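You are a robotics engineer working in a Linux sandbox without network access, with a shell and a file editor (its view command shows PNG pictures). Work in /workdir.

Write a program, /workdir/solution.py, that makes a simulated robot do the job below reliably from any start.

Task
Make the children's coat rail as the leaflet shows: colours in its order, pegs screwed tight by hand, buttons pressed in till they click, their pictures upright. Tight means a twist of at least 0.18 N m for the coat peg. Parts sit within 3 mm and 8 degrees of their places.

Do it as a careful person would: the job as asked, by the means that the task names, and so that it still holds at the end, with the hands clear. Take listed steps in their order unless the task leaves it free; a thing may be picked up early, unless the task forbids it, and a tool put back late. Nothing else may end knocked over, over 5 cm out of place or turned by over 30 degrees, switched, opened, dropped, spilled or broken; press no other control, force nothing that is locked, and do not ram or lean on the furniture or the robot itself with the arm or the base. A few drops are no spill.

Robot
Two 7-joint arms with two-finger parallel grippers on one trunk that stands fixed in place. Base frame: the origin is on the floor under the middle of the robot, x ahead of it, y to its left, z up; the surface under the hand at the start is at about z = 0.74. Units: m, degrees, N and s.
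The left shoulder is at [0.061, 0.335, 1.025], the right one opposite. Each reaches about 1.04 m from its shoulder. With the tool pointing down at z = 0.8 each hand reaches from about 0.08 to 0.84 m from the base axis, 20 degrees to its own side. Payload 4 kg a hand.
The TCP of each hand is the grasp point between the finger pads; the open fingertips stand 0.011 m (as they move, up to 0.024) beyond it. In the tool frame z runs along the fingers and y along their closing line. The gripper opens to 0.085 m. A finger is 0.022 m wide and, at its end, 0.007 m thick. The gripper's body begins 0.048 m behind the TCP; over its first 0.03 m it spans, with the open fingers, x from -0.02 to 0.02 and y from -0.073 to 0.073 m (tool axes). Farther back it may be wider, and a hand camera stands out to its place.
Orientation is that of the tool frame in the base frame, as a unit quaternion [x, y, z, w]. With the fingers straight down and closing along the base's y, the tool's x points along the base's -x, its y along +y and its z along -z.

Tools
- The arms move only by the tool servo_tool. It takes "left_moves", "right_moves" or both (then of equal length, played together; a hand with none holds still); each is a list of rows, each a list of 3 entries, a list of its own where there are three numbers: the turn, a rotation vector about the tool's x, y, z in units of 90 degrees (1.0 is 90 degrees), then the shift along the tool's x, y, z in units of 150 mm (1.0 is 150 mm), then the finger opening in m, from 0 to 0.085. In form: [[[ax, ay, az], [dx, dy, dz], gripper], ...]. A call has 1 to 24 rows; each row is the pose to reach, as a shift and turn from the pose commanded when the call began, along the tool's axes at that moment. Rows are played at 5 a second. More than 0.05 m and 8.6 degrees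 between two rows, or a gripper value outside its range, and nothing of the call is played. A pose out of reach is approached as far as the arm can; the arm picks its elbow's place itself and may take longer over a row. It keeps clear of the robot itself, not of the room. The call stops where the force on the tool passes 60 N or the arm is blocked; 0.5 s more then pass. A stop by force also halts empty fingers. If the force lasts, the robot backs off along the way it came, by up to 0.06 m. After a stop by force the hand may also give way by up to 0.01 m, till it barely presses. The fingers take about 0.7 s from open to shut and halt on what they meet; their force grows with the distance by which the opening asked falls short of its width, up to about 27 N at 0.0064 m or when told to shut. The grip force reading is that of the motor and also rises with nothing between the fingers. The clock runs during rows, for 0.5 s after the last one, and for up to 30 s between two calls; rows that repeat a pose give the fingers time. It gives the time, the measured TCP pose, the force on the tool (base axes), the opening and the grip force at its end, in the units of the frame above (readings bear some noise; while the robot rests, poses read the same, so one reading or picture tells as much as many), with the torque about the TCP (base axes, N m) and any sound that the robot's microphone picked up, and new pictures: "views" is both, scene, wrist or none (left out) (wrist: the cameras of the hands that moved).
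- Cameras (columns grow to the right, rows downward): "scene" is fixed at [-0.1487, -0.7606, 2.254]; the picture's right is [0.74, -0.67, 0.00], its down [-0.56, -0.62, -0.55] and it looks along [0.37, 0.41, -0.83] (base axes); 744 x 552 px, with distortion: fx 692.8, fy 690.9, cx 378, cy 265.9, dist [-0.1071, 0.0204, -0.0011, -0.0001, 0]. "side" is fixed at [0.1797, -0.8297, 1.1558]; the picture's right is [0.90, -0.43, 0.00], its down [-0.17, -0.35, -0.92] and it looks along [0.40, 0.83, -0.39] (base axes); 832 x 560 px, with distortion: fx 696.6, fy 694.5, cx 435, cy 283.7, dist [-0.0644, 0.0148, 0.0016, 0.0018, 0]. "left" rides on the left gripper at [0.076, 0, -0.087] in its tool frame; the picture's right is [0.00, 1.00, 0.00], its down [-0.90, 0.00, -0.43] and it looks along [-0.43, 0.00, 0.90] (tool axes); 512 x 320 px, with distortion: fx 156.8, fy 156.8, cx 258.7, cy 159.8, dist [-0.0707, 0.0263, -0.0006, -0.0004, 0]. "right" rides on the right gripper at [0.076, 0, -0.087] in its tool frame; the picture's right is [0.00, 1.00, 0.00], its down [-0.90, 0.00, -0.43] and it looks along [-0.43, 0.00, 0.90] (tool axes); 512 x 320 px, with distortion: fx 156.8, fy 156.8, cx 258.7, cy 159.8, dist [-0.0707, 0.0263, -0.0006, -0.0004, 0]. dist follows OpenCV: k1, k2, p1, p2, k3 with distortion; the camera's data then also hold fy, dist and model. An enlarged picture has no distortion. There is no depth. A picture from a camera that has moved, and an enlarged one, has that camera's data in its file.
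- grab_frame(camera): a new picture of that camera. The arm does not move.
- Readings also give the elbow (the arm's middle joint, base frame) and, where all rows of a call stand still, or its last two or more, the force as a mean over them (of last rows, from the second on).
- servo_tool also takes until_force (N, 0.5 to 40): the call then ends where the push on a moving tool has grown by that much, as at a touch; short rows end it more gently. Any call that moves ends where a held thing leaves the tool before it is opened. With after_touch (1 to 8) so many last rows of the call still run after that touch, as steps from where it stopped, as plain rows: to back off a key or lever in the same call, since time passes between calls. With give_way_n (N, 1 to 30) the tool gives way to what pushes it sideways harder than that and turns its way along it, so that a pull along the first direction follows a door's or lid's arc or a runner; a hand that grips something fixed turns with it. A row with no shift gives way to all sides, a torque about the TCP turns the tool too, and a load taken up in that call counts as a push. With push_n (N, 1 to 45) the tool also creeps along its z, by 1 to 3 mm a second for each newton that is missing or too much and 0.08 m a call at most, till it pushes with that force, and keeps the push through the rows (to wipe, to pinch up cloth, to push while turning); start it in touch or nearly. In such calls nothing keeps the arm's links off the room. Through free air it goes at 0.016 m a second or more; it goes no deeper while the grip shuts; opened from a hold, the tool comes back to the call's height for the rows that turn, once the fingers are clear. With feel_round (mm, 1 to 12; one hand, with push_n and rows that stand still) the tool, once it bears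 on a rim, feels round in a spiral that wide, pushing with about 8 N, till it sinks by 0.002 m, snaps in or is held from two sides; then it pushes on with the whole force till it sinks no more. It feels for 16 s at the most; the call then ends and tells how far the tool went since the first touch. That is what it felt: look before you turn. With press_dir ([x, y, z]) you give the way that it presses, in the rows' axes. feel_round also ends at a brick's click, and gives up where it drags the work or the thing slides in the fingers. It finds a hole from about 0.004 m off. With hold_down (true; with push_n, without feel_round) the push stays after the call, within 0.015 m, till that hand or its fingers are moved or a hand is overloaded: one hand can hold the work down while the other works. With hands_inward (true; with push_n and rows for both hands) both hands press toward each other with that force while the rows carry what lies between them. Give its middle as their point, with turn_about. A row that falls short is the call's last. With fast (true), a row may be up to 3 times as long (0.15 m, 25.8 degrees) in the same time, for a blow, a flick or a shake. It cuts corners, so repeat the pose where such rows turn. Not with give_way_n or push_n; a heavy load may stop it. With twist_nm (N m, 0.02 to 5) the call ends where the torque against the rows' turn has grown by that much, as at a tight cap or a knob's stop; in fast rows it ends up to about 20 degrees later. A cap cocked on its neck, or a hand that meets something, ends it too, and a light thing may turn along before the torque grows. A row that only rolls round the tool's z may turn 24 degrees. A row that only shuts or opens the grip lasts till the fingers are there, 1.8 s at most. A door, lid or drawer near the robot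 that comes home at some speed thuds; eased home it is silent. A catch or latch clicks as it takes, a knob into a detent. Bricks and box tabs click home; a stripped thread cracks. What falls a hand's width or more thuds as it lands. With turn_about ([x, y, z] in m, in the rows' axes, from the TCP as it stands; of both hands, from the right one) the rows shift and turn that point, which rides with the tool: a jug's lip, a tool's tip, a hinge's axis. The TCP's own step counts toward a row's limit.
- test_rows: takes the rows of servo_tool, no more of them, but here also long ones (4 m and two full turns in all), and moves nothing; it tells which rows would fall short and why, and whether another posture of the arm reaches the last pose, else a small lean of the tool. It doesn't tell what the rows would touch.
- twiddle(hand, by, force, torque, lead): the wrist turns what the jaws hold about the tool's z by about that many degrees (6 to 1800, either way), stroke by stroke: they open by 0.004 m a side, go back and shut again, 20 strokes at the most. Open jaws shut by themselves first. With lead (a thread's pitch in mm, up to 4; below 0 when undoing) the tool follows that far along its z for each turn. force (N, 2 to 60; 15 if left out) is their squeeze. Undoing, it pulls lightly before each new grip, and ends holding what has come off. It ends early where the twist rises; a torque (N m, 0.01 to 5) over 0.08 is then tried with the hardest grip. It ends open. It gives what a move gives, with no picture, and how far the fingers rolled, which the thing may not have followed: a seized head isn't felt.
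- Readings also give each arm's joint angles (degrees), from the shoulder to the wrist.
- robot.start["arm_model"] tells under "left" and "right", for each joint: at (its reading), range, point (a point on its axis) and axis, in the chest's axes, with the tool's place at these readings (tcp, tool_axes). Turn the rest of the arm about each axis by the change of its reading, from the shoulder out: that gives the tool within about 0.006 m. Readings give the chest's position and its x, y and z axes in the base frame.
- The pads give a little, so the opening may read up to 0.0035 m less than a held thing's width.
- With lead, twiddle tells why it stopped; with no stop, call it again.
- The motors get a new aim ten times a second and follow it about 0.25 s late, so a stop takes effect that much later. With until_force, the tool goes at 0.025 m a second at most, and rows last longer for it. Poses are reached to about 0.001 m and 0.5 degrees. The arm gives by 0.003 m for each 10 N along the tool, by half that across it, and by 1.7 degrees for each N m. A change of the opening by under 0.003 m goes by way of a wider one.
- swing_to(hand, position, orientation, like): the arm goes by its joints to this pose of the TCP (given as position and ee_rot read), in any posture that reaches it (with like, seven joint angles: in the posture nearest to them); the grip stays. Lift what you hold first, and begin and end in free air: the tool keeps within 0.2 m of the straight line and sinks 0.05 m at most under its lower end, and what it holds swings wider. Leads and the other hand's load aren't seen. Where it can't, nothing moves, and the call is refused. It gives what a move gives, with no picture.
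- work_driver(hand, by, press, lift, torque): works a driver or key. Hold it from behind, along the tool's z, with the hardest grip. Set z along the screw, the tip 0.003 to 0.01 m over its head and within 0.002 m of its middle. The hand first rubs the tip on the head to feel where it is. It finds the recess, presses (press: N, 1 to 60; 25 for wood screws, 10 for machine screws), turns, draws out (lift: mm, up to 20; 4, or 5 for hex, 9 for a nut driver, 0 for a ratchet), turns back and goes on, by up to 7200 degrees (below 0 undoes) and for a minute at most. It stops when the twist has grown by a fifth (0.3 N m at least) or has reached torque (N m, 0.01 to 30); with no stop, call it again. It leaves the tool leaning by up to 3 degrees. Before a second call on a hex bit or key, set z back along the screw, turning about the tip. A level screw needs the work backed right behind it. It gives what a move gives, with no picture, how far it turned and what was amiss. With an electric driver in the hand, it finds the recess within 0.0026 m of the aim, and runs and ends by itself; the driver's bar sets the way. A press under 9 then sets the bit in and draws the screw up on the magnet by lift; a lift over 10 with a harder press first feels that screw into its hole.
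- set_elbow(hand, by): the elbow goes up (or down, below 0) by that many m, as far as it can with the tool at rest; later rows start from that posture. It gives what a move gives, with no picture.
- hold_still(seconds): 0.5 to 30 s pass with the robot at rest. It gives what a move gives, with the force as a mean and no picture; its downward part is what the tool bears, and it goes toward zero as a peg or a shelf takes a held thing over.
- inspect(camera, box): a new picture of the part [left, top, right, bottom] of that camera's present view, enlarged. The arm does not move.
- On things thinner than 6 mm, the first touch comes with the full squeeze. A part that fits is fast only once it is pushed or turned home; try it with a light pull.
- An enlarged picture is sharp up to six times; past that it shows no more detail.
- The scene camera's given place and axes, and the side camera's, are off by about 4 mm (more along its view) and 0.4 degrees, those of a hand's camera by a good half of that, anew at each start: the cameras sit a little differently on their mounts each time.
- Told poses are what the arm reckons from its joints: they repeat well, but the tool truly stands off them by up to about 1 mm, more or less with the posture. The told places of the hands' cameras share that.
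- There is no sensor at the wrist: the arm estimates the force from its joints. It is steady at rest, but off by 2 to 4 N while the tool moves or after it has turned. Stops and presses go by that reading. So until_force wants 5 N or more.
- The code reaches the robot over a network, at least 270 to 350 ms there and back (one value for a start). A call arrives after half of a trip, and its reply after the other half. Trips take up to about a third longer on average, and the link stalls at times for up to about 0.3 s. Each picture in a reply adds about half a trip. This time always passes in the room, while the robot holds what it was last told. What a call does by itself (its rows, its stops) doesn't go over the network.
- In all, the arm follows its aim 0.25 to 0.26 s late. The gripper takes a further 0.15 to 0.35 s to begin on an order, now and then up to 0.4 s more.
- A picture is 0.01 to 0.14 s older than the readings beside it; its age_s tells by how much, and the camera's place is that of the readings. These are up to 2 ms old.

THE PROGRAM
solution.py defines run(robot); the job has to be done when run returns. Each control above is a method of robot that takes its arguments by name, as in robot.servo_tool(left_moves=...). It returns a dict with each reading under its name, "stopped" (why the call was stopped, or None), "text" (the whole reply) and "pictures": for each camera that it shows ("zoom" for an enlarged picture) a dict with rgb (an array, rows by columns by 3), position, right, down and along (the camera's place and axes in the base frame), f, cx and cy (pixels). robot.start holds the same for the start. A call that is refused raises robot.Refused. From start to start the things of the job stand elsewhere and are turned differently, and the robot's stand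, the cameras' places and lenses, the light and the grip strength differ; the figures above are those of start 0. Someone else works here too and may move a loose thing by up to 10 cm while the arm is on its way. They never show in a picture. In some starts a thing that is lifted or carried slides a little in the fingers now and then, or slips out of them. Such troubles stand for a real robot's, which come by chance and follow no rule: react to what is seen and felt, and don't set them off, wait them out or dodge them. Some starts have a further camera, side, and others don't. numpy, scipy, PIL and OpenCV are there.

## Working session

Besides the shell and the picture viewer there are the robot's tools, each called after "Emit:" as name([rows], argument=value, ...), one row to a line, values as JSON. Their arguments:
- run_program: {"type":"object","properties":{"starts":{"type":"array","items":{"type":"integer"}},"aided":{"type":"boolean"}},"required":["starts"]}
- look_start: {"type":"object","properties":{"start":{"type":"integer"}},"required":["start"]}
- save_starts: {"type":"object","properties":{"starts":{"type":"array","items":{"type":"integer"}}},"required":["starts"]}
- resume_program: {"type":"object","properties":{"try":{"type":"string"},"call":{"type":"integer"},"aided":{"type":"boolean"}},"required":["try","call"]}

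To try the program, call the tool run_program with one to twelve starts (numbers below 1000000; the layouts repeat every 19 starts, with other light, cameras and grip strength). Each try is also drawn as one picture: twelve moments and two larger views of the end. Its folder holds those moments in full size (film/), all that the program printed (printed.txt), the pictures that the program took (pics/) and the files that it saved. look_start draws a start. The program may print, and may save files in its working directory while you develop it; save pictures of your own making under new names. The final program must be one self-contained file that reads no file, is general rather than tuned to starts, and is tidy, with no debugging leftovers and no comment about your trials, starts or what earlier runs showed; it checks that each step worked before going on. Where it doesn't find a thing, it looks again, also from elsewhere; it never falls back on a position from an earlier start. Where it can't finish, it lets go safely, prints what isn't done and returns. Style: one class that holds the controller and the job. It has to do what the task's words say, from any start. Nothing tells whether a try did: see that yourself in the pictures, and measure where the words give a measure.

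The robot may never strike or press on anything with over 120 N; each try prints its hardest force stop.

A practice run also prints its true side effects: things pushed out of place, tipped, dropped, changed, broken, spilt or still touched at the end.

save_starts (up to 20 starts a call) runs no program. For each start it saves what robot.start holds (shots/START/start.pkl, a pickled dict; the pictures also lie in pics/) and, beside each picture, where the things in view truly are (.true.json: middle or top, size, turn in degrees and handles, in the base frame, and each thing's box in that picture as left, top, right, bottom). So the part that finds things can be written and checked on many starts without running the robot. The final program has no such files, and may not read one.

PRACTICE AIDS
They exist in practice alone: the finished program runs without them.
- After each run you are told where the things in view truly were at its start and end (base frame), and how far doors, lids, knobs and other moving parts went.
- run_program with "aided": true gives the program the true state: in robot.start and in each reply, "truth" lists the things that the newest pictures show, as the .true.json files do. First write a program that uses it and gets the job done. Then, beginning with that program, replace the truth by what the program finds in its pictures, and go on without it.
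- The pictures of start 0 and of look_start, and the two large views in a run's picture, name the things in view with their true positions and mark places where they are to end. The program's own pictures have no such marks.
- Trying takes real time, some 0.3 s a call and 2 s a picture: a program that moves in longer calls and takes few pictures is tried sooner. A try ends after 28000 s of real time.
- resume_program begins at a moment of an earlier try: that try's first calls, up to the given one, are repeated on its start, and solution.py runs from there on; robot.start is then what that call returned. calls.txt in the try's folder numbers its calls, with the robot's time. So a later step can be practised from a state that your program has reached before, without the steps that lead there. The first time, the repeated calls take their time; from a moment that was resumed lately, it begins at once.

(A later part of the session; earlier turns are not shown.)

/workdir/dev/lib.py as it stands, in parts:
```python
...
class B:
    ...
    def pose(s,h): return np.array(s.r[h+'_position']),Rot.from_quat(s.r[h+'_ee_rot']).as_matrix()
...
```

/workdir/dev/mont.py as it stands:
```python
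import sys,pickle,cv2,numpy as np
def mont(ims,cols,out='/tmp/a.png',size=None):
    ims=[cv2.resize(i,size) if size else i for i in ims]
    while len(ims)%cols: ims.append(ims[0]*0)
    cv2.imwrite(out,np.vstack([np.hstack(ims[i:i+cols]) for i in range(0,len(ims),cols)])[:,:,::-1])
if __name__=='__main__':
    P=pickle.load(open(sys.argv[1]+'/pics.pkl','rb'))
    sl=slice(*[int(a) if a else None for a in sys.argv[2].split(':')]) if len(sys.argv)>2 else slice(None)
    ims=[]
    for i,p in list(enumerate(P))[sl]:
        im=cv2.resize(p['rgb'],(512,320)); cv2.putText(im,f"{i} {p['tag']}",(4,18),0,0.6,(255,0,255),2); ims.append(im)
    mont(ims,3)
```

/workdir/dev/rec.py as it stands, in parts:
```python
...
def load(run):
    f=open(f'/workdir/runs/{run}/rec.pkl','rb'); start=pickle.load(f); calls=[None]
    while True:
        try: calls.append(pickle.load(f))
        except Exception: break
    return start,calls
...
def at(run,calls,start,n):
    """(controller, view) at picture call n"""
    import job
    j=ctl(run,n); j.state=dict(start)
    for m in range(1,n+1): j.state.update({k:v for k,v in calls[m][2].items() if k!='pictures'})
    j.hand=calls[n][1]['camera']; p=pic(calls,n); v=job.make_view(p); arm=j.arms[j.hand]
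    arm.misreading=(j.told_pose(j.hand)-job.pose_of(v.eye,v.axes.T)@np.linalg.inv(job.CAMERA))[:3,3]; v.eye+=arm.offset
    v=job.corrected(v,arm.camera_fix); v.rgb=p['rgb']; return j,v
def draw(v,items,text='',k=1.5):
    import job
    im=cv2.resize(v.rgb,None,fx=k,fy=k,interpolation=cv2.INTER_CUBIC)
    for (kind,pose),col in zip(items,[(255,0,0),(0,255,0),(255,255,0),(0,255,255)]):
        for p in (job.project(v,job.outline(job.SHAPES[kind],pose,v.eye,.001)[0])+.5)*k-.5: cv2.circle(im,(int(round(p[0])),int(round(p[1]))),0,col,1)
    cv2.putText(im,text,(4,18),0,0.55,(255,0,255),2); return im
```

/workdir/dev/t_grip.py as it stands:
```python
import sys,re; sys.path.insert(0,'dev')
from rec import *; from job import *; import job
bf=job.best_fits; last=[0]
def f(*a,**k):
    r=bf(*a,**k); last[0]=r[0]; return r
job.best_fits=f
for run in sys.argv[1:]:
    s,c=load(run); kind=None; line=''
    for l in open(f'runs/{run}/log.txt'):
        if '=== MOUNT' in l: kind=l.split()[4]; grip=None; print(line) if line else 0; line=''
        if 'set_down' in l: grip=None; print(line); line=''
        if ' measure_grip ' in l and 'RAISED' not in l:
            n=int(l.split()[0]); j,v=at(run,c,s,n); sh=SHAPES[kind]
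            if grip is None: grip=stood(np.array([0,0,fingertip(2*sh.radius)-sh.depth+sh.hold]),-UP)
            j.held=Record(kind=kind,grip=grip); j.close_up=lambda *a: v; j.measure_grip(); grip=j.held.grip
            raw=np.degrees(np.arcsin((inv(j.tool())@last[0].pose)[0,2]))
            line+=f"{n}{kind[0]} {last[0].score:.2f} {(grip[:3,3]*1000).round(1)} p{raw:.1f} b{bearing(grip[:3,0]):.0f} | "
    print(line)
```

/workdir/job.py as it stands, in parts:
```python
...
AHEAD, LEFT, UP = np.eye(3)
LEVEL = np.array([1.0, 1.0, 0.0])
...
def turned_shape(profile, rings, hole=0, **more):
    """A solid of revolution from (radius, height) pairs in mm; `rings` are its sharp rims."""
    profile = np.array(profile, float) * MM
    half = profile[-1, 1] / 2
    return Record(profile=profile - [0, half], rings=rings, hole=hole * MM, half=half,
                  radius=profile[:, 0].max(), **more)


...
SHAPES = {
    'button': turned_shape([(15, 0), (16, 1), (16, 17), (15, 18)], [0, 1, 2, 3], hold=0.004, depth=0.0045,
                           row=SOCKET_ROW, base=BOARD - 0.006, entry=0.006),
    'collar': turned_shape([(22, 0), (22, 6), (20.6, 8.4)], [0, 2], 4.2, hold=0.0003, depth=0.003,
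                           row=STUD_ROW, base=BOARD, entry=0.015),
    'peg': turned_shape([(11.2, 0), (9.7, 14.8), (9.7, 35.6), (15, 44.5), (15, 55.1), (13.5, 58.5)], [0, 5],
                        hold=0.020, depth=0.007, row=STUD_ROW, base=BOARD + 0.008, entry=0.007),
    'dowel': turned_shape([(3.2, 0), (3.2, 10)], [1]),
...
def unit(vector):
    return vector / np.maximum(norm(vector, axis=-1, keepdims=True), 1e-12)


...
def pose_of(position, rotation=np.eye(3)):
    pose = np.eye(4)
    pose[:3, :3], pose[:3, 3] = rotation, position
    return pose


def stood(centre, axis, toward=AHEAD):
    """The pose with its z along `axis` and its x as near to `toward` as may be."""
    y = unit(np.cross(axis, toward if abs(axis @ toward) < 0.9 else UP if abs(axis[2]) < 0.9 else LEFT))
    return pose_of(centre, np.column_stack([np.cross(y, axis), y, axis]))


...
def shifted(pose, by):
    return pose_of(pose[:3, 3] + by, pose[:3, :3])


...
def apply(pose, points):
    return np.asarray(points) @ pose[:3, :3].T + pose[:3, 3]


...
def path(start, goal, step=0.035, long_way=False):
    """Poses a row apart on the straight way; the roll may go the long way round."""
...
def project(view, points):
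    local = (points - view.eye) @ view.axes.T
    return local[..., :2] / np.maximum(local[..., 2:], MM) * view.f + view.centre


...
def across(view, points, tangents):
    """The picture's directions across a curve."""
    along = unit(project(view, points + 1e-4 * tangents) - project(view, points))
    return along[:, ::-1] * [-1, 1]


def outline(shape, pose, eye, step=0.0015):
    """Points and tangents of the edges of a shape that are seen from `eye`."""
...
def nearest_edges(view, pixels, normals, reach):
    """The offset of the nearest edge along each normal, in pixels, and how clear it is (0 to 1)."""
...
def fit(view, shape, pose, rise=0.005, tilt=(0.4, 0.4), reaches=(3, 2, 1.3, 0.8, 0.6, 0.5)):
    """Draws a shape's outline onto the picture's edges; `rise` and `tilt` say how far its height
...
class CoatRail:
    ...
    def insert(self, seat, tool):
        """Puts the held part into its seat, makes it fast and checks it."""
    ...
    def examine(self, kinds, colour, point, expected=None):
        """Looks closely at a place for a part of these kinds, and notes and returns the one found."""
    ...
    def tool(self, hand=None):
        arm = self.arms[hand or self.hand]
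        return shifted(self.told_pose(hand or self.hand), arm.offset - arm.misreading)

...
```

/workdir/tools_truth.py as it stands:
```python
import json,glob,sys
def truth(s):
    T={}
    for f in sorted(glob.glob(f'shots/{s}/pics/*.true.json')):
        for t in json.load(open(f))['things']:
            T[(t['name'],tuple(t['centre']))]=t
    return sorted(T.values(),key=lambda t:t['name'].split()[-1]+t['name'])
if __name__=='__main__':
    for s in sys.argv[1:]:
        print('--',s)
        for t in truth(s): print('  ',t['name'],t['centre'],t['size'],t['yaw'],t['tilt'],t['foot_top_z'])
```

```bash
cd /workdir && python3 - <<'E'
s=open('job.py').read()
s=s.replace("""    'peg': turned_shape([(11.2, 0), (9.7, 14.8), (9.7, 35.6), (15, 44.5), (15, 55.1), (13.5, 58.5)], [0, 5],
                        hold=0.020, depth=0.007,""","""    'peg': turned_shape([(12, 0), (9.9, 14.8), (9.9, 35), (15, 42.3), (15, 52.9), (13.6, 56.1), (0.1, 59)], [0, 5],
                        hold=0.018, depth=0.006,""")
s=s.replace("turned_shape([(15, 0), (16, 1), (16, 17), (15, 18)], [0, 1, 2, 3], hold=0.004, depth=0.0045,","turned_shape([(15, 0), (16, 1), (16, 16.5), (15.2, 18)], [0, 1, 2, 3], hold=0.005, depth=0.004,")
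open('job.py','w').write(s)
E
python3 dev/t_grip.py 011_start4 011_start16 | grep -v 'c 0'; grep -n 'peg' runs/011_start16/log.txt | grep 'examine ' | grep -v 'z\[-\?0. *-\?0. *1.\]' | grep -v '> None' | cut -c1-230
```

```text
140b 0.77 [-0.4  0.  23.1] p-2.4 b-9 | 144b 0.81 [-0.6  0.1 23.2] p-2.1 b-8 | 
157b 0.87 [-0.5  0.1 23.2] p-0.3 b170 | 162b 0.84 [-0.2  0.1 22.6] p-0.5 b170 | 164b 0.89 [ 0.   0.1 22.3] p-0.8 b170 | 171b 0.85 [-0.1  0.1 20. ] p-1.2 b169 | 173b 0.87 [ 0.1  0.1 19.8] p-1.3 b169 | 180b 0.87 [ 0.1  0.1 19.7] p-1.1 b169 | 182b 0.88 [-0.1  0.1 19.9] p-1.4 b169 | 188b 0.83 [-0.2  0.1 20.3] p-0.8 b169 | 
200b 0.85 [-0.7  0.1 24. ] p0.1 b-176 | 205b 0.89 [-0.7  0.  24. ] p-0.4 b-176 | 207b 0.89 [-0.2 -0.  23.3] p-0.8 b-176 | 
223b 0.87 [ 0.1  0.1 23. ] p-0.1 b131 | 228b 0.87 [-0.1  0.2 23. ] p0.0 b131 | 230b 0.86 [-0.2  0.2 23.4] p-0.9 b131 | 232b 0.86 [-0.2  0.2 23.4] p-0.9 b130 | 
247b 0.86 [ 0.1  0.1 23.4] p-0.5 b124 | 252b 0.87 [ 0.2  0.1 23.1] p-0.0 b125 | 254b 0.86 [ 0.2  0.1 23.3] p-0.8 b125 | 
268b 0.88 [-0.5  0.1 24. ] p-1.0 b87 | 273b 0.86 [-0.5  0.1 23.9] p-0.6 b87 | 275b 0.86 [-0.3  0.1 23.6] p-1.0 b87 | 
288b 0.88 [ 0.1  0.2 23. ] p-0.1 b152 | 293b 0.88 [-0.1  0.1 23.3] p-0.4 b152 | 295b 0.87 [ 0.2  0.1 22.9] p-0.8 b152 | 
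470p 0.77 [-1.7  0.1 36.7] p-0.0 b0 | 474p 0.69 [-1.7  0.1 36.6] p-0.1 b-0 | 
487p 0.79 [-0.9  0.1 36.4] p0.5 b-0 | 492p 0.82 [-0.8  0.1 36.3] p0.5 b-0 | 494p 0.85 [-1.   0.1 36.5] p0.4 b-0 | 
509p 0.65 [ 3.4  0.1 37. ] p-18.4 b-0 | 513p 0.63 [ 3.5  0.1 36.6] p-18.1 b-0 | 
526p 0.81 [-1.2  0.  39.7] p0.1 b0 | 531p 0.88 [-1.2  0.1 39.7] p0.0 b0 | 533p 0.87 [-1.1  0.1 39.6] p-0.1 b-0 | 
550p 0.66 [-1.   0.1 36. ] p0.5 b-0 | 555p 0.68 [-1.1  0.1 36.3] p0.4 b-0 | 557p 0.68 [-1.   0.1 36.2] p0.2 b-0 | 
573p 0.68 [ 2.6  0.1 36.7] p-12.6 b0 | 577p 0.61 [ 2.5  0.2 36.5] p-12.1 b0 | 
589p 0.81 [-1.3  0.1 35.8] p0.3 b-0 | 594p 0.83 [-1.3  0.1 35.9] p0.3 b-0 | 596p 0.84 [-1.1  0.1 35.6] p0.1 b0 | 
612p 0.80 [-0.9  0.1 36.5] p-0.3 b0 | 617p 0.83 [-1.   0.1 36.6] p-0.2 b-0 | 619p 0.86 [-0.9  0.1 36.6] p-0.3 b-0 | 
158b 0.85 [ 0.   0.2 23.3] p-0.6 b69 | 162b 0.88 [ 0.1  0.2 23.4] p-0.2 b69 | 
175b 0.86 [-0.8  0.  23.3] p-0.1 b-140 | 180b 0.86 [-0.7 -0.  23. ] p-0.1 b-140 | 182b 0.86 [-0.5  0.  22.9] p-1.0 b-140 | 
200b 0.68 [-1.  -0.  22.4] p7.4 b151 | 204b 0.84 [-0.6 -0.  22.2] p12.6 b146 | 
217b 0.84 [-0.2 -0.  23.5] p0.3 b160 | 222b 0.85 [-0.   0.  23.3] p-0.1 b160 | 224b 0.86 [ 0.5  0.1 22.5] p-0.9 b160 | 
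240b 0.87 [-0.1  0.3 23.5] p-0.7 b125 | 245b 0.85 [-0.   0.2 23.1] p-0.1 b125 | 247b 0.85 [ 0.1  0.3 23. ] p-1.1 b125 | 
261b 0.87 [-0.5  0.2 24.1] p-0.8 b65 | 267b 0.91 [-0.5  0.2 23.9] p0.1 b65 | 269b 0.88 [-0.2  0.2 23.6] p-0.6 b65 | 
287b 0.78 [ 1.6  0.2 23.7] p-36.7 b-0 | 291b 0.82 [ 1.5  0.2 23.5] p-36.5 b-0 | 
304b 0.92 [-0.5  0.2 23.8] p0.1 b157 | 309b 0.86 [-0.4  0.2 23.6] p-0.6 b157 | 311b 0.86 [-0.3  0.2 23.5] p-1.2 b158 | 
428p 0.58 [-0.1  0.1 37.1] p-5.0 b0 | 432p 0.69 [ 2.1  0.1 35.9] p-11.7 b0 | 
444p 0.77 [-0.9  0.1 36.4] p-0.0 b0 | 449p 0.79 [-0.8  0.  36.3] p-0.1 b-0 | 451p 0.87 [-0.8  0.  36.3] p-0.3 b-0 | 
488p 0.66 [-10.7   0.   25.8] p47.4 b-0 | 493p 0.61 [-10.6   0.1  25.8] p47.6 b-0 | 
506p 0.75 [-1.6  0.1 36.4] p0.2 b-0 | 511p 0.83 [-1.7  0.  36.5] p0.3 b-0 | 513p 0.85 [-1.6  0.1 36.5] p0.0 b-0 | 
529p 0.77 [-1.   0.1 36.2] p0.3 b-0 | 534p 0.72 [-1.4  0.2 36.8] p0.4 b-0 | 536p 0.80 [-1.   0.2 36.3] p-0.1 b0 | 
552p 0.76 [ 3.   0.2 36. ] p-12.2 b0 | 556p 0.65 [ 3.   0.2 35.7] p-11.8 b0 | 
568p 0.77 [-1.4  0.2 37. ] p0.1 b0 | 573p 0.77 [-1.3  0.2 37. ] p0.1 b-0 | 575p 0.82 [-1.   0.2 36.7] p-0.3 b-0 | 
591p 0.78 [-1.6  0.2 36.2] p-0.1 b0 | 596p 0.79 [-1.8  0.2 36.6] p0.0 b-0 | 600p 0.76 [-1.8  0.2 36.5] p0.0 b-0 | 
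614p 0.68 [-0.8  0.1 36.3] p-0.1 b-0 | 619p 0.73 [-0.9  0.1 36.5] p-0.2 b-0 | 621p 0.70 [-0.9  0.  36.5] p-0.4 b-0 | 
99: 145   216.9 examine left (peg) None [0.782  0.158  0.7686] -> [None peg <[782.9 159.  765.4] z[0.83 0.04 0.55] b-0.5>?] cpu0.4
428: 440   723.6 examine left (peg) None [ 0.3891 -0.0015  0.7692] [None peg <[388.7  -1.9 769.2] z[ 0. -0.  1.] b44.9>] -> [None peg <[388.7  -1.9 769.2] z[ 0. -0.  1.] b44.9>] cpu0.1
452: 459   877.4 examine left (peg) None [0.7829 0.159  0.7654] [None peg <[782.4 159.7 765. ] z[0.84 0.09 0.53] b-0.6>?] -> [None peg <[782.4 159.7 765. ] z[0.84 0.09 0.53] b-0.6>?] cpu0.4
455: 461   880.2 examine left (peg) None [0.7824 0.1597 0.765 ] [None peg <[780.3 158.3 769.2] z[0.67 0.03 0.74] b0.1>] -> [None peg <[780.3 158.3 769.2] z[0.67 0.03 0.74] b0.1>] cpu0.3
461: 465   885.8 examine left (peg) None [0.7803 0.1583 0.7692] [None peg <[780.7 157.8 768.5] z[ 0.69 -0.01  0.73] b0.1>] -> [None peg <[780.7 157.8 768.5] z[ 0.69 -0.01  0.73] b0.1>] cpu0.4
464: 467   889.8 examine left (peg) None [0.7807 0.1578 0.7685] [None peg <[782.  158.1 765.8] z[0.82 0.   0.57] b0.1>] -> [None peg <[782.  158.1 765.8] z[0.82 0.   0.57] b0.1>] cpu0.5
470: 472   899.8 examine left (peg) None [0.796  0.158  0.7692] -> [None peg <[780.  158.2 768.3] z[0.72 0.   0.7 ] b0.2>] cpu0.4
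478: 476   899.8 examine left (peg) None [0.78   0.1582 0.7683] [None peg <[779.9 158.1 768.3] z[0.72 0.   0.7 ] b0.2>] -> [None peg <[779.9 158.1 768.3] z[0.72 0.   0.7 ] b0.2>] cpu0.4
484: 479   905.9 examine left (peg) None [0.794  0.158  0.7692] -> [None peg <[779.9 158.1 768.4] z[ 0.72 -0.    0.69] b0.2>] cpu0.3
493: 482   905.9 examine left (peg) None [0.7799 0.1581 0.7684] [None peg <[780.  158.1 768.3] z[0.71 0.   0.7 ] b0.2>] -> [None peg <[780.  158.1 768.3] z[0.71 0.   0.7 ] b0.2>] cpu0.4
496: 484   911.3 examine left (peg) None [0.78   0.1581 0.7683] [None peg <[779.9 158.1 768.3] z[ 0.72 -0.    0.69] b0.2>] -> [None peg <[779.9 158.1 768.3] z[ 0.72 -0.    0.69] b0.2>] cpu0.3
511: 502   946.9 examine left (peg) None [ 0.3899 -0.001   0.7692] [None peg <[389.5  -1.2 769.2] z[ 0. -0.  1.] b-119.7>] -> [None peg <[389.5  -1.2 769.2] z[ 0. -0.  1.] b-119.7>] cpu0.1
632: 610  1472.0 examine left (peg) None [ 0.3904 -0.0005  0.7692] [None peg <[389.8  -0.7 769.2] z[ 0. -0.  1.] b0.5>] -> [None peg <[389.8  -0.7 769.2] z[ 0. -0.  1.] b0.5>] cpu0.1
```

```bash
cd /workdir && sed -i 's/(16, 16.5), (15.2, 18)\]/(16, 17), (15, 18)]/' job.py && python3 tools_truth.py 16 | grep peg; cat > /tmp/v.py <<'E'
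import sys,re; sys.path.insert(0,'dev')
from rec import *; from job import *; import job
for run in ('011_start16','011_start4'):
  s,c=load(run); ims=[]
  for l in open(f'runs/{run}/log.txt'):
    if ' examine ' in l and '(peg)' in l and '-> [' in l:
        n=int(l.split()[0]); m=re.findall(r'<\[([^\]]*)\] z\[([^\]]*)\]',l)[-1]
        p=np.array(m[0].split(),float)/1000; z=unit(np.array(m[1].split(),float))
        j,v=at(run,c,s,n); j.parts=[]; j.close_up=lambda *a: v
        part=j.examine(('peg',),None,p)
        if not part: print(n,None); continue
        print(n,((part.pose[:3,3]-p)@j.tool()[:3,:3]*1000).round(1),part.pose[:3,2].round(2),z.round(2),[round(x.score,2) for x in part.sightings[:3]])
        if z[2]<.9 and len(ims)<6: ims.append(draw(v,[('peg',part.pose)],str(n),k=1.1))
  if ims: mont(ims,3)
E
python3 /tmp/v.py
```

```text
   peg board [0.563, 0.035, 0.765] [0.45, 0.112, 0.031] -90.0 0 [0.75, 0.781]
   coat peg [0.746, 0.238, 0.779] [0.03, 0.03, 0.059] 125.0 0 [0.75, 0.809]
   coat peg [0.781, 0.159, 0.769] [0.03, 0.03, 0.059] 83.0 47 [0.736, 0.802]
   coat peg [0.669, -0.034, 0.779] [0.03, 0.03, 0.059] -120.0 0 [0.75, 0.809]
   coat peg [0.719, -0.106, 0.779] [0.03, 0.03, 0.059] -11.0 0 [0.75, 0.809]
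   coat peg [0.663, -0.182, 0.779] [0.03, 0.03, 0.059] -170.0 0 [0.75, 0.809]
94 [-1.7  1.9 -0.2] [-0.  0.  1.] [-0. -0.  1.] [np.float64(0.77), np.float64(0.64)]
95 [-1.8  0.4 -0.2] [-0.  0.  1.] [-0. -0.  1.] [np.float64(0.84), np.float64(0.84)]
103 [-1.2  1.5  0.1] [-0.  0.  1.] [-0. -0.  1.] [np.float64(0.8), np.float64(0.8)]
122 [-1.7 -0.7  0.2] [-0.  0.  1.] [0. 0. 1.] [np.float64(0.82), np.float64(0.82)]
145 [-0.8 -1.  -3.5] [ 0.73 -0.    0.69] [0.83 0.04 0.55] [np.float64(0.23), np.float64(0.14), np.float64(0.56)]
422 [-1.5 -0.   0. ] [-0. -0.  1.] [-0.  0.  1.] [np.float64(0.84), np.float64(0.84)]
424 [-1.9  0.   0.1] [-0.  0.  1.] [-0.  0.  1.] [np.float64(0.78), np.float64(0.77)]
438 [-0.8 -0.  -0.3] [-0. -0.  1.] [-0. -0.  1.] [np.float64(0.92), np.float64(0.92)]
440 [-1.3 -0.1 -0.3] [-0. -0.  1.] [ 0. -0.  1.] [np.float64(0.81), np.float64(0.81)]
459 [-0.1 -1.4 -3.9] [0.74 0.02 0.68] [0.84 0.09 0.53] [np.float64(0.25), np.float64(0.13), np.float64(0.59)]
461 [-1.5 -0.7  0.4] [ 0.73 -0.    0.68] [0.67 0.03 0.74] [np.float64(0.24), np.float64(0.18), np.float64(0.61)]
465 [-1.5  0.   0.1] [0.74 0.   0.67] [ 0.69 -0.01  0.73] [np.float64(0.43), np.float64(0.24), np.float64(0.63)]
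467 [-3.7  0.   0.4] [0.84 0.01 0.55] [0.82 0.   0.57] [np.float64(0.34), np.float64(0.29), np.float64(0.54)]
472 [ 1.6  0.  -0.3] [0.73 0.   0.69] [0.72 0.   0.7 ] [np.float64(0.47), np.float64(0.13), np.float64(0.7)]
476 [ 1.7 -0.  -0.3] [0.73 0.   0.69] [0.72 0.   0.7 ] [np.float64(0.47), np.float64(0.13), np.float64(0.7)]
479 [1.9 0.  0.3] [0.73 0.   0.68] [ 0.72 -0.    0.69] [np.float64(0.36), np.float64(0.11), np.float64(0.75)]
482 [ 1.8 -0.1  0.1] [0.73 0.   0.68] [0.71 0.   0.7 ] [np.float64(0.37), np.float64(0.09), np.float64(0.75)]
484 [1.8 0.  0. ] [0.73 0.   0.69] [ 0.72 -0.    0.69] [np.float64(0.45), np.float64(0.2), np.float64(0.73)]
500 [-0.8  0.  -0.3] [-0. -0.  1.] [-0. -0.  1.] [np.float64(0.91), np.float64(0.91)]
502 [-1.3  0.1 -0.3] [-0. -0.  1.] [ 0. -0.  1.] [np.float64(0.78), np.float64(0.78)]
523 [-1.  -0.  -0.2] [-0.  0.  1.] [-0.  0.  1.] [np.float64(0.83), np.float64(0.83)]
525 [-1.3 -0.  -0.3] [-0.  0.  1.] [-0.  0.  1.] [np.float64(0.86), np.float64(0.86)]
546 [-1.5 -0.   0. ] [-0.  0.  1.] [-0.  0.  1.] [np.float64(0.76), np.float64(0.76)]
548 [-1.8 -0.   0.1] [-0.  0.  1.] [-0.  0.  1.] [np.float64(0.76), np.float64(0.76)]
562 [-1.  -0.  -0.3] [-0.  0.  1.] [0. 0. 1.] [np.float64(0.77), np.float64(0.77)]
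564 [-1.4  0.  -0.3] [-0.  0.  1.] [0. 0. 1.] [np.float64(0.8), np.float64(0.8)]
585 [-1.   0.  -0.2] [-0.  0.  1.] [-0.  0.  1.] [np.float64(0.82), np.float64(0.81)]
587 [-1.5  0.1 -0.3] [-0.  0.  1.] [-0.  0.  1.] [np.float64(0.8), np.float64(0.8)]
608 [-0.8 -0.  -0.3] [-0. -0.  1.] [-0. -0.  1.] [np.float64(0.91), np.float64(0.91)]
610 [-1.4 -0.1 -0.3] [-0. -0.  1.] [ 0. -0.  1.] [np.float64(0.82), np.float64(0.82)]
94 [-1.7  1.9 -0.3] [-0.  0.  1.] [-0. -0.  1.] [np.float64(0.76), np.float64(0.66)]
104 [-1.1  0.2 -0. ] [-0.  0.  1.] [-0.  0.  1.] [np.float64(0.86), np.float64(0.86)]
107 [-1.3  1.4  0.1] [-0.  0.  1.] [-0. -0.  1.] [np.float64(0.84), np.float64(0.84)]
126 [-1.4 -2.1  0.1] [-0. -0.  1.] [0. 0. 1.] [np.float64(0.7), np.float64(0.46)]
127 [-1.6  0.1  0.1] [-0.  0.  1.] [-0.  0.  1.] [np.float64(0.85), np.float64(0.85)]
464 [-0.9  0.  -0.3] [-0.  0.  1.] [-0.  0.  1.] [np.float64(0.86), np.float64(0.86)]
466 [-1.2 -0.1 -0.3] [-0.  0.  1.] [-0.  0.  1.] [np.float64(0.85), np.float64(0.85)]
481 [-0.8 -0.  -0.3] [-0. -0.  1.] [-0. -0.  1.] [np.float64(0.9), np.float64(0.9)]
483 [-1.2 -0.  -0.3] [-0.  0.  1.] [ 0. -0.  1.] [np.float64(0.84), np.float64(0.84)]
503 [-1.8 -0.   0.3] [-0. -0.  1.] [-0.  0.  1.] [np.float64(0.86), np.float64(0.86)]
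505 [-2.4  0.   0.5] [0. 0. 1.] [0. 0. 1.] [np.float64(0.78), np.float64(0.36)]
520 [-0.8 -0.  -0.3] [-0. -0.  1.] [-0. -0.  1.] [np.float64(0.9), np.float64(0.9)]
522 [-1.3  0.1 -0.3] [-0. -0.  1.] [-0. -0.  1.] [np.float64(0.87), np.float64(0.87)]
544 [-0.9 -0.  -0.3] [-0.  0.  1.] [-0.  0.  1.] [np.float64(0.87), np.float64(0.87)]
546 [-1.4 -0.  -0.3] [0. 0. 1.] [-0.  0.  1.] [np.float64(0.9), np.float64(0.9)]
567 [-1.5 -0.1  0. ] [-0.  0.  1.] [-0.  0.  1.] [np.float64(0.81), np.float64(0.81)]
569 [-1.9 -0.1  0.1] [-0.  0.  1.] [-0.  0.  1.] [np.float64(0.82), np.float64(0.81)]
583 [-0.9 -0.1 -0.3] [0. 0. 1.] [-0.  0.  1.] [np.float64(0.89), np.float64(0.89)]
585 [-1.3  0.1 -0.3] [0. 0. 1.] [0. 0. 1.] [np.float64(0.76), np.float64(0.76)]
606 [-0.9 -0.1 -0.2] [0. 0. 1.] [0. 0. 1.] [np.float64(0.86), np.float64(0.86)]
608 [-1.4 -0.  -0.3] [0. 0. 1.] [-0.  0.  1.] [np.float64(0.83), np.float64(0.83)]
```

View /tmp/a.png

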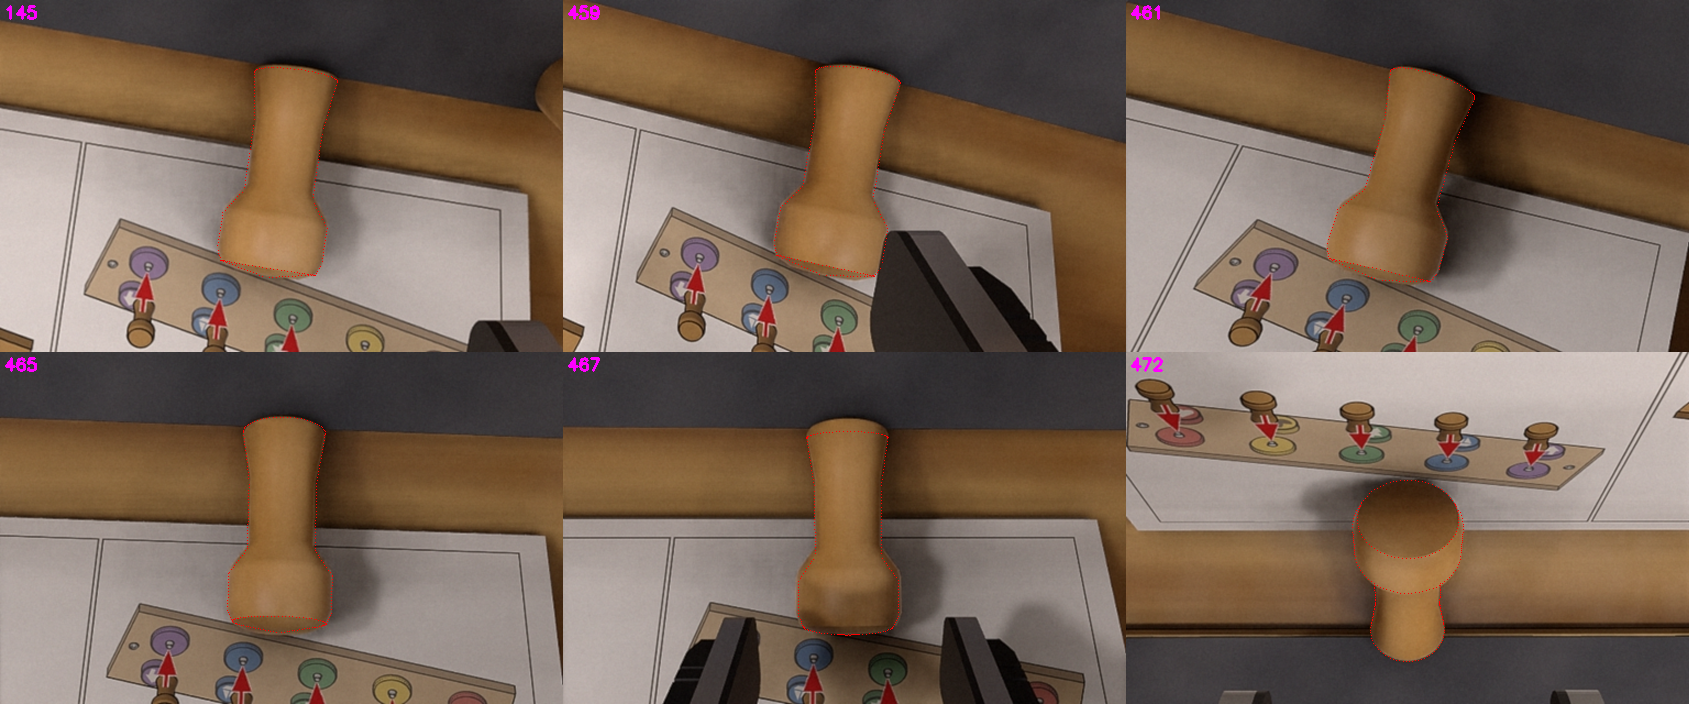

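```bash
cd /workdir && cat > /tmp/v.py <<'E'
import sys,re; sys.path.insert(0,'dev')
from rec import *; from job import *; import job
run='011_start16'; s,c=load(run); ims=[]
for n in (145,459,461,484):
    j,v=at(run,c,s,n); pose=fit(v,SHAPES['peg'],stood(np.array([.7815,.158,.7685]),unit(np.array([.73,0,.68]))))[1]
    x,y=(project(v,pose[:3,3])*3.5).astype(int)
    for it in ([],[('peg',pose)]):
        im=draw(v,it,'',k=3.5); im=cv2.copyMakeBorder(im,420,420,420,420,0); ims.append(im[y:y+840,x+210:x+630])
mont(ims,4)
E
python3 /tmp/v.py
```

```text
(no output)
```

View /tmp/a.png

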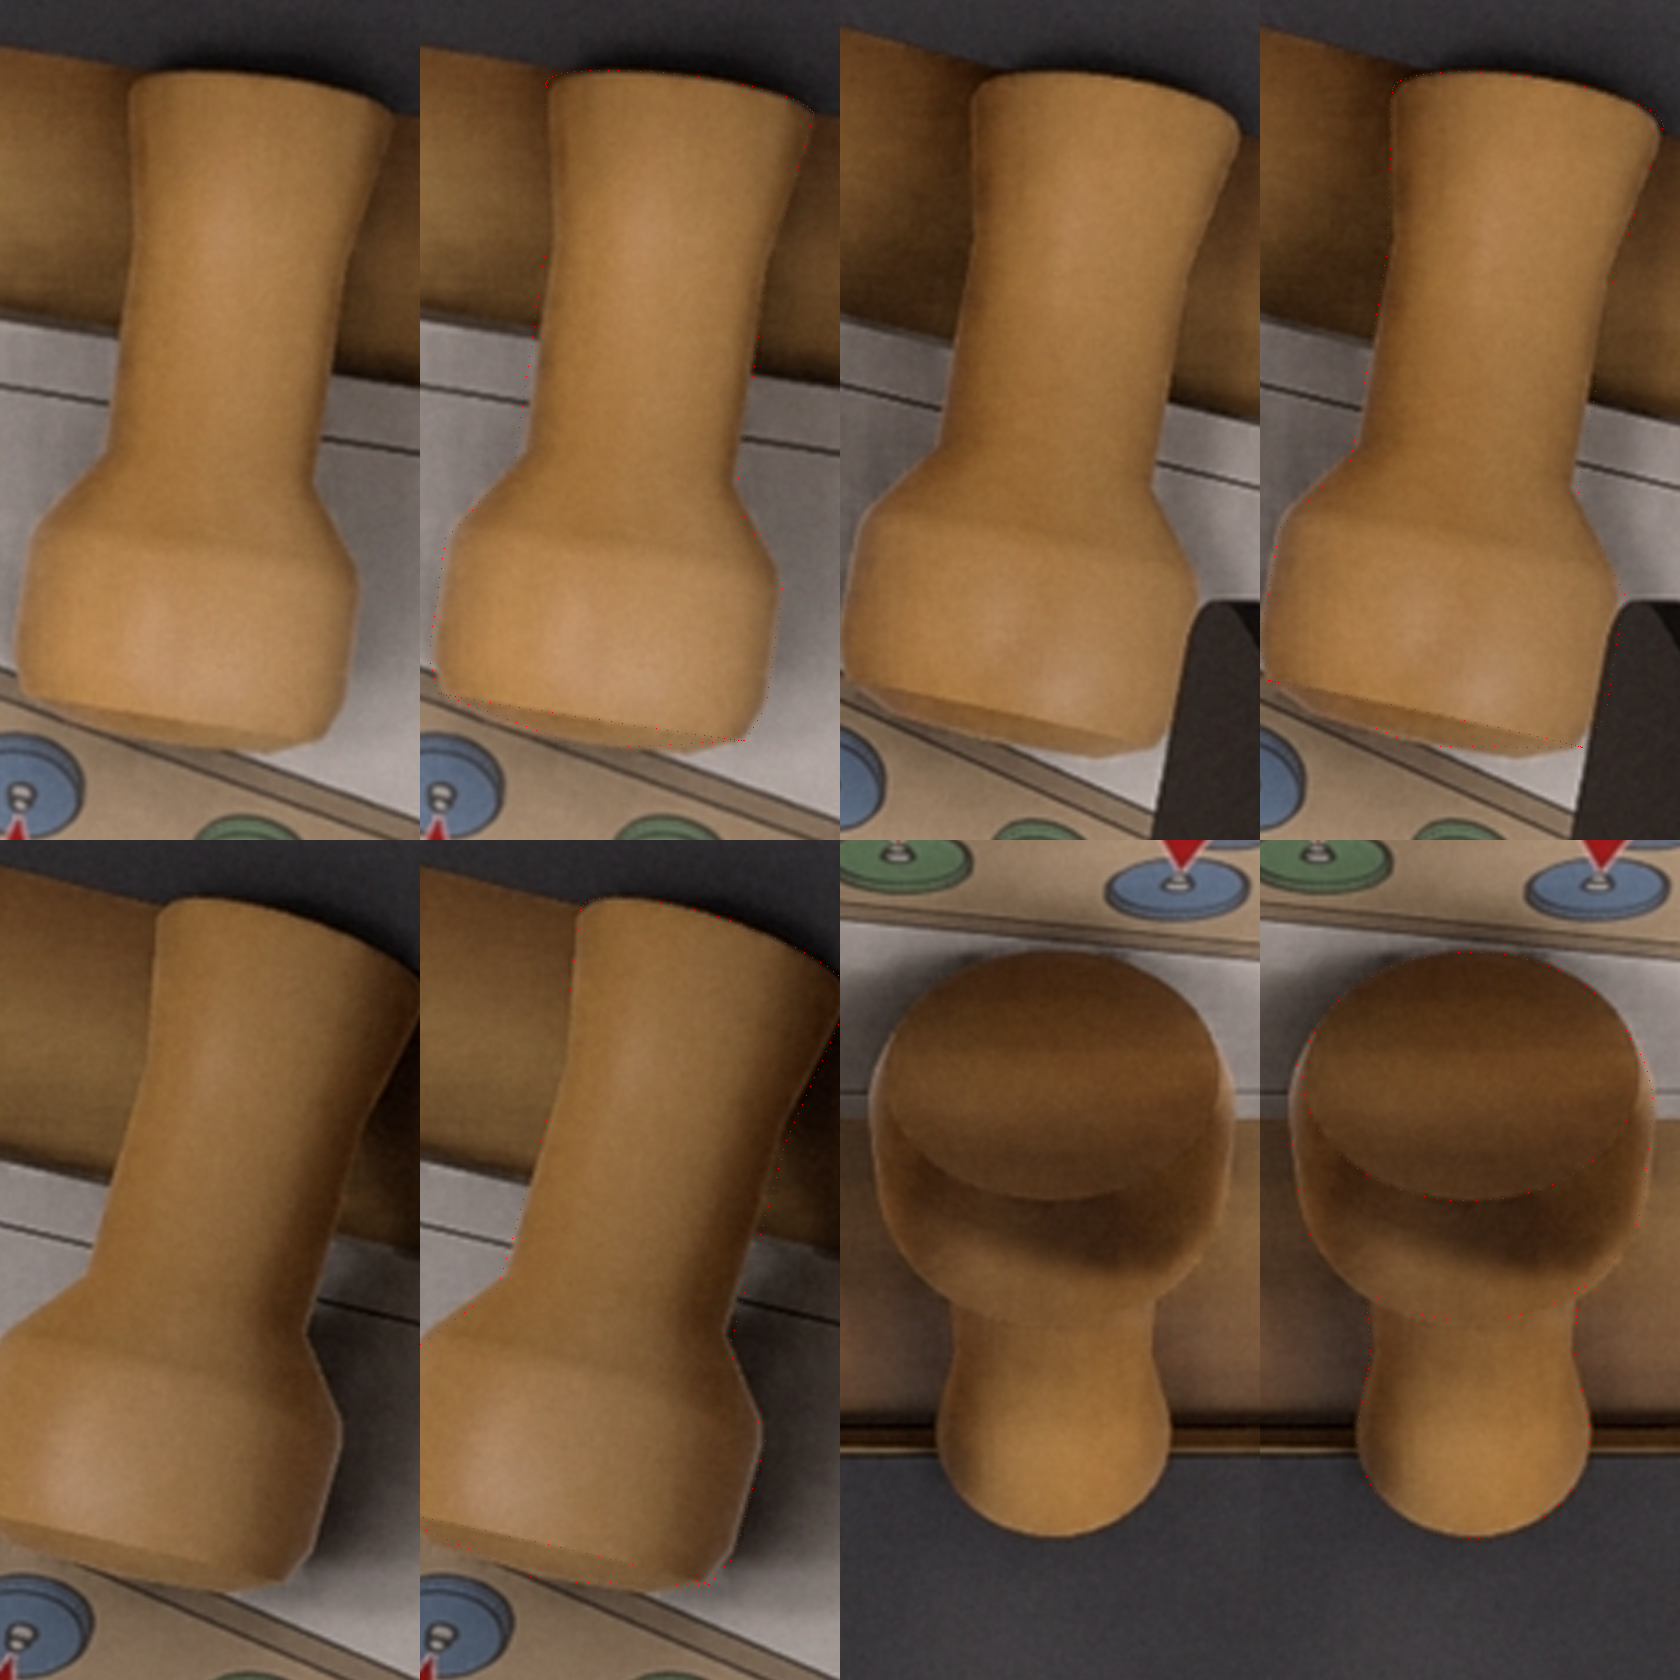

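```bash
cd /workdir && cat > dev/t_prof2.py <<'E'
import sys,re; sys.path.insert(0,'dev')
from rec import *; from job import *; import job
kind='peg'; data=[]
for run in ('011_start4','011_start0','011_start16'):
    s,c=load(run); cur=None
    for l in open(f'runs/{run}/log.txt'):
        w=l.split()
        if '=== MOUNT' in l: cur=w[4]
        if 'RAISED' in l: continue
        m=re.findall(r'<\[([^\]]*)\] z\[([^\]]*)\]',l)
        if (' examine ' in l and '(peg)' in l and '-> [' in l) or (cur==kind and (' check_seated ' in l or ' measure_grip ' in l)):
            m=m[0] if 'check' in l else m[-1]
            p=np.array(m[0].split(),float)/1000; z=unit(np.array(m[1].split(),float))
            j,v=at(run,c,s,int(w[0])); v=Record(**{k:x for k,x in vars(v).items() if k in('eye','f','axes','centre','size','tone')})
            if 'measure_grip' in l:
                if z[2]>-.999: continue
                pose=j.tool()@stood(p-[0,0,.0022],z); data.append([v,pose,None,'hand',1,j.tool()])
            elif z[2]<.999: data.append([v,stood(np.array([.7815,.158,.7685]),unit(np.array([.73,0,.68]))),None,'tilt',4])
            else: data.append([v,shifted(pose_of(p),-.001*j.tool()[:3,0]),round(p[2]-.02925,4),'bed',1,j.tool(),p])
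print(len(data))
P0=np.array([(12,0),(12,2.5),(9.9,14),(9.9,35),(15,42.3),(15,53),(13.6,56.3),(8.5,58.7)],float); rings=[0,6]
def resid(P,d):
    shape=turned_shape(P,rings); v=d[0]; pose=d[1]
    if d[3]=='bed': pose=fit(v,shape,pose_of([*pose[:2,3],d[2]+shape.half]),1e-6,(1e-6,1e-6),(1,.7,.5))[1]
    else: pose=fit(v,shape,pose,.01,(1e-6,1e-6) if d[3]=='hand' else (.1,.1),(1,.7,.5))[1]
    d[1]=pose
    pts,tan=outline(shape,pose,v.eye,.001); px=project(v,pts); n=across(v,pts,tan); sc=v.f/((pose[:3,3]-v.eye)@v.axes[2])
    off,clear=nearest_edges(v,px,n,max(.0006*sc,1.5)); loc=apply(inv(pose),pts); h=(loc[:,2]+shape.half)*1000; rad=unit(loc*LEVEL)@pose[:3,:3].T
    W=np.array([np.interp(h,P[:,1],np.eye(len(P))[k]) for k in range(len(P))])
    dn=lambda m: ((project(v,pts+1e-5*m)-px)*n).sum(1)/1e-5/sc
    J=np.vstack([W*dn(rad),W*dn(pose[:3,2])]); N=[dn(AHEAD),dn(LEFT)]+[dn(UP)]*(d[3]!='bed')+[dn(np.cross(pose[:3,k],pts-pose[:3,3])) for k in (0,1) if d[3]=='tilt']; N=np.array(N)
    r=off/sc*1000; w=clear/(1+(r/.2)**2)*d[4]
    A=np.linalg.solve((N*w)@N.T,(N*w)@J.T); J=J-A.T@N
    return (J*w)@J.T,(J*w)@r,(w*r*r).sum()/w.sum()
P=P0.copy()
for it in range(8):
    H=0;g=0;e=[]
    for d in data:
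        a,b,c_=resid(P,d); H=H+a; g=g+b; e.append(c_)
    pr=np.ones(2*len(P))*3.; pr[len(P)]=1e8
    dP=np.linalg.solve(H+np.diag(pr),g-pr*(P-P0).T.ravel()); P=P+dP.reshape(2,-1).T
    print(np.sqrt(np.mean(e)).round(4),P.round(2).tolist())
print('hand',np.mean([(inv(d[5])@d[1])[:3,3] for d in data if d[3]=='hand'],0)*1000)
print('shift',[(round((d[0].eye[2]-d[2])*1000),round((d[1][:3,3]-d[6])@d[5][:3,0]*1000,1)) for d in data if d[3]=='bed' and d[0].eye[2]-d[2]<.2])
E
python3 dev/t_prof2.py
```

```text
137
0.1387 [[11.99, 0.0], [12.05, 1.73], [9.82, 13.59], [9.69, 34.46], [15.0, 42.08], [15.01, 52.9], [13.64, 56.31], [8.51, 58.71]]
0.1294 [[11.96, 0.0], [12.05, 1.61], [9.78, 13.56], [9.6, 34.26], [15.0, 42.02], [15.02, 52.88], [13.65, 56.36], [8.52, 58.74]]
0.1278 [[11.93, 0.0], [12.07, 1.52], [9.76, 13.58], [9.55, 34.17], [15.0, 42.01], [15.02, 52.9], [13.65, 56.42], [8.53, 58.77]]
0.1276 [[11.89, 0.0], [12.08, 1.45], [9.76, 13.62], [9.51, 34.14], [14.99, 42.05], [15.02, 52.94], [13.65, 56.49], [8.55, 58.82]]
0.1274 [[11.84, 0.0], [12.1, 1.41], [9.75, 13.68], [9.49, 34.15], [14.98, 42.1], [15.01, 53.0], [13.64, 56.57], [8.58, 58.87]]
0.127 [[11.77, 0.0], [12.11, 1.44], [9.75, 13.74], [9.48, 34.19], [14.97, 42.19], [15.01, 53.07], [13.64, 56.66], [8.6, 58.92]]
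0.1267 [[11.7, 0.0], [12.11, 1.52], [9.76, 13.79], [9.46, 34.23], [14.96, 42.28], [15.0, 53.16], [13.63, 56.75], [8.62, 58.96]]
0.1264 [[11.64, 0.0], [12.1, 1.58], [9.76, 13.83], [9.46, 34.25], [14.95, 42.35], [15.0, 53.21], [13.62, 56.82], [8.63, 58.98]]
hand [-1.3922  0.1267 37.3266]
shift [(181, np.float64(-0.9)), (181, np.float64(-0.9)), (151, np.float64(-1.9)), (181, np.float64(-1.0)), (181, np.float64(-1.0)), (162, np.float64(-1.6)), (182, np.float64(-1.0)), (181, np.float64(-1.0)), (182, np.float64(-1.1)), (182, np.float64(-1.0)), (182, np.float64(-1.1)), (176, np.float64(-1.1)), (159, np.float64(-1.6)), (177, np.float64(-0.7)), (177, np.float64(-1.1)), (164, np.float64(-1.5)), (182, np.float64(-1.0)), (183, np.float64(-1.0)), (185, np.float64(-1.0)), (166, np.float64(-1.5)), (185, np.float64(-1.1)), (185, np.float64(-1.1)), (183, np.float64(-1.1))]
```

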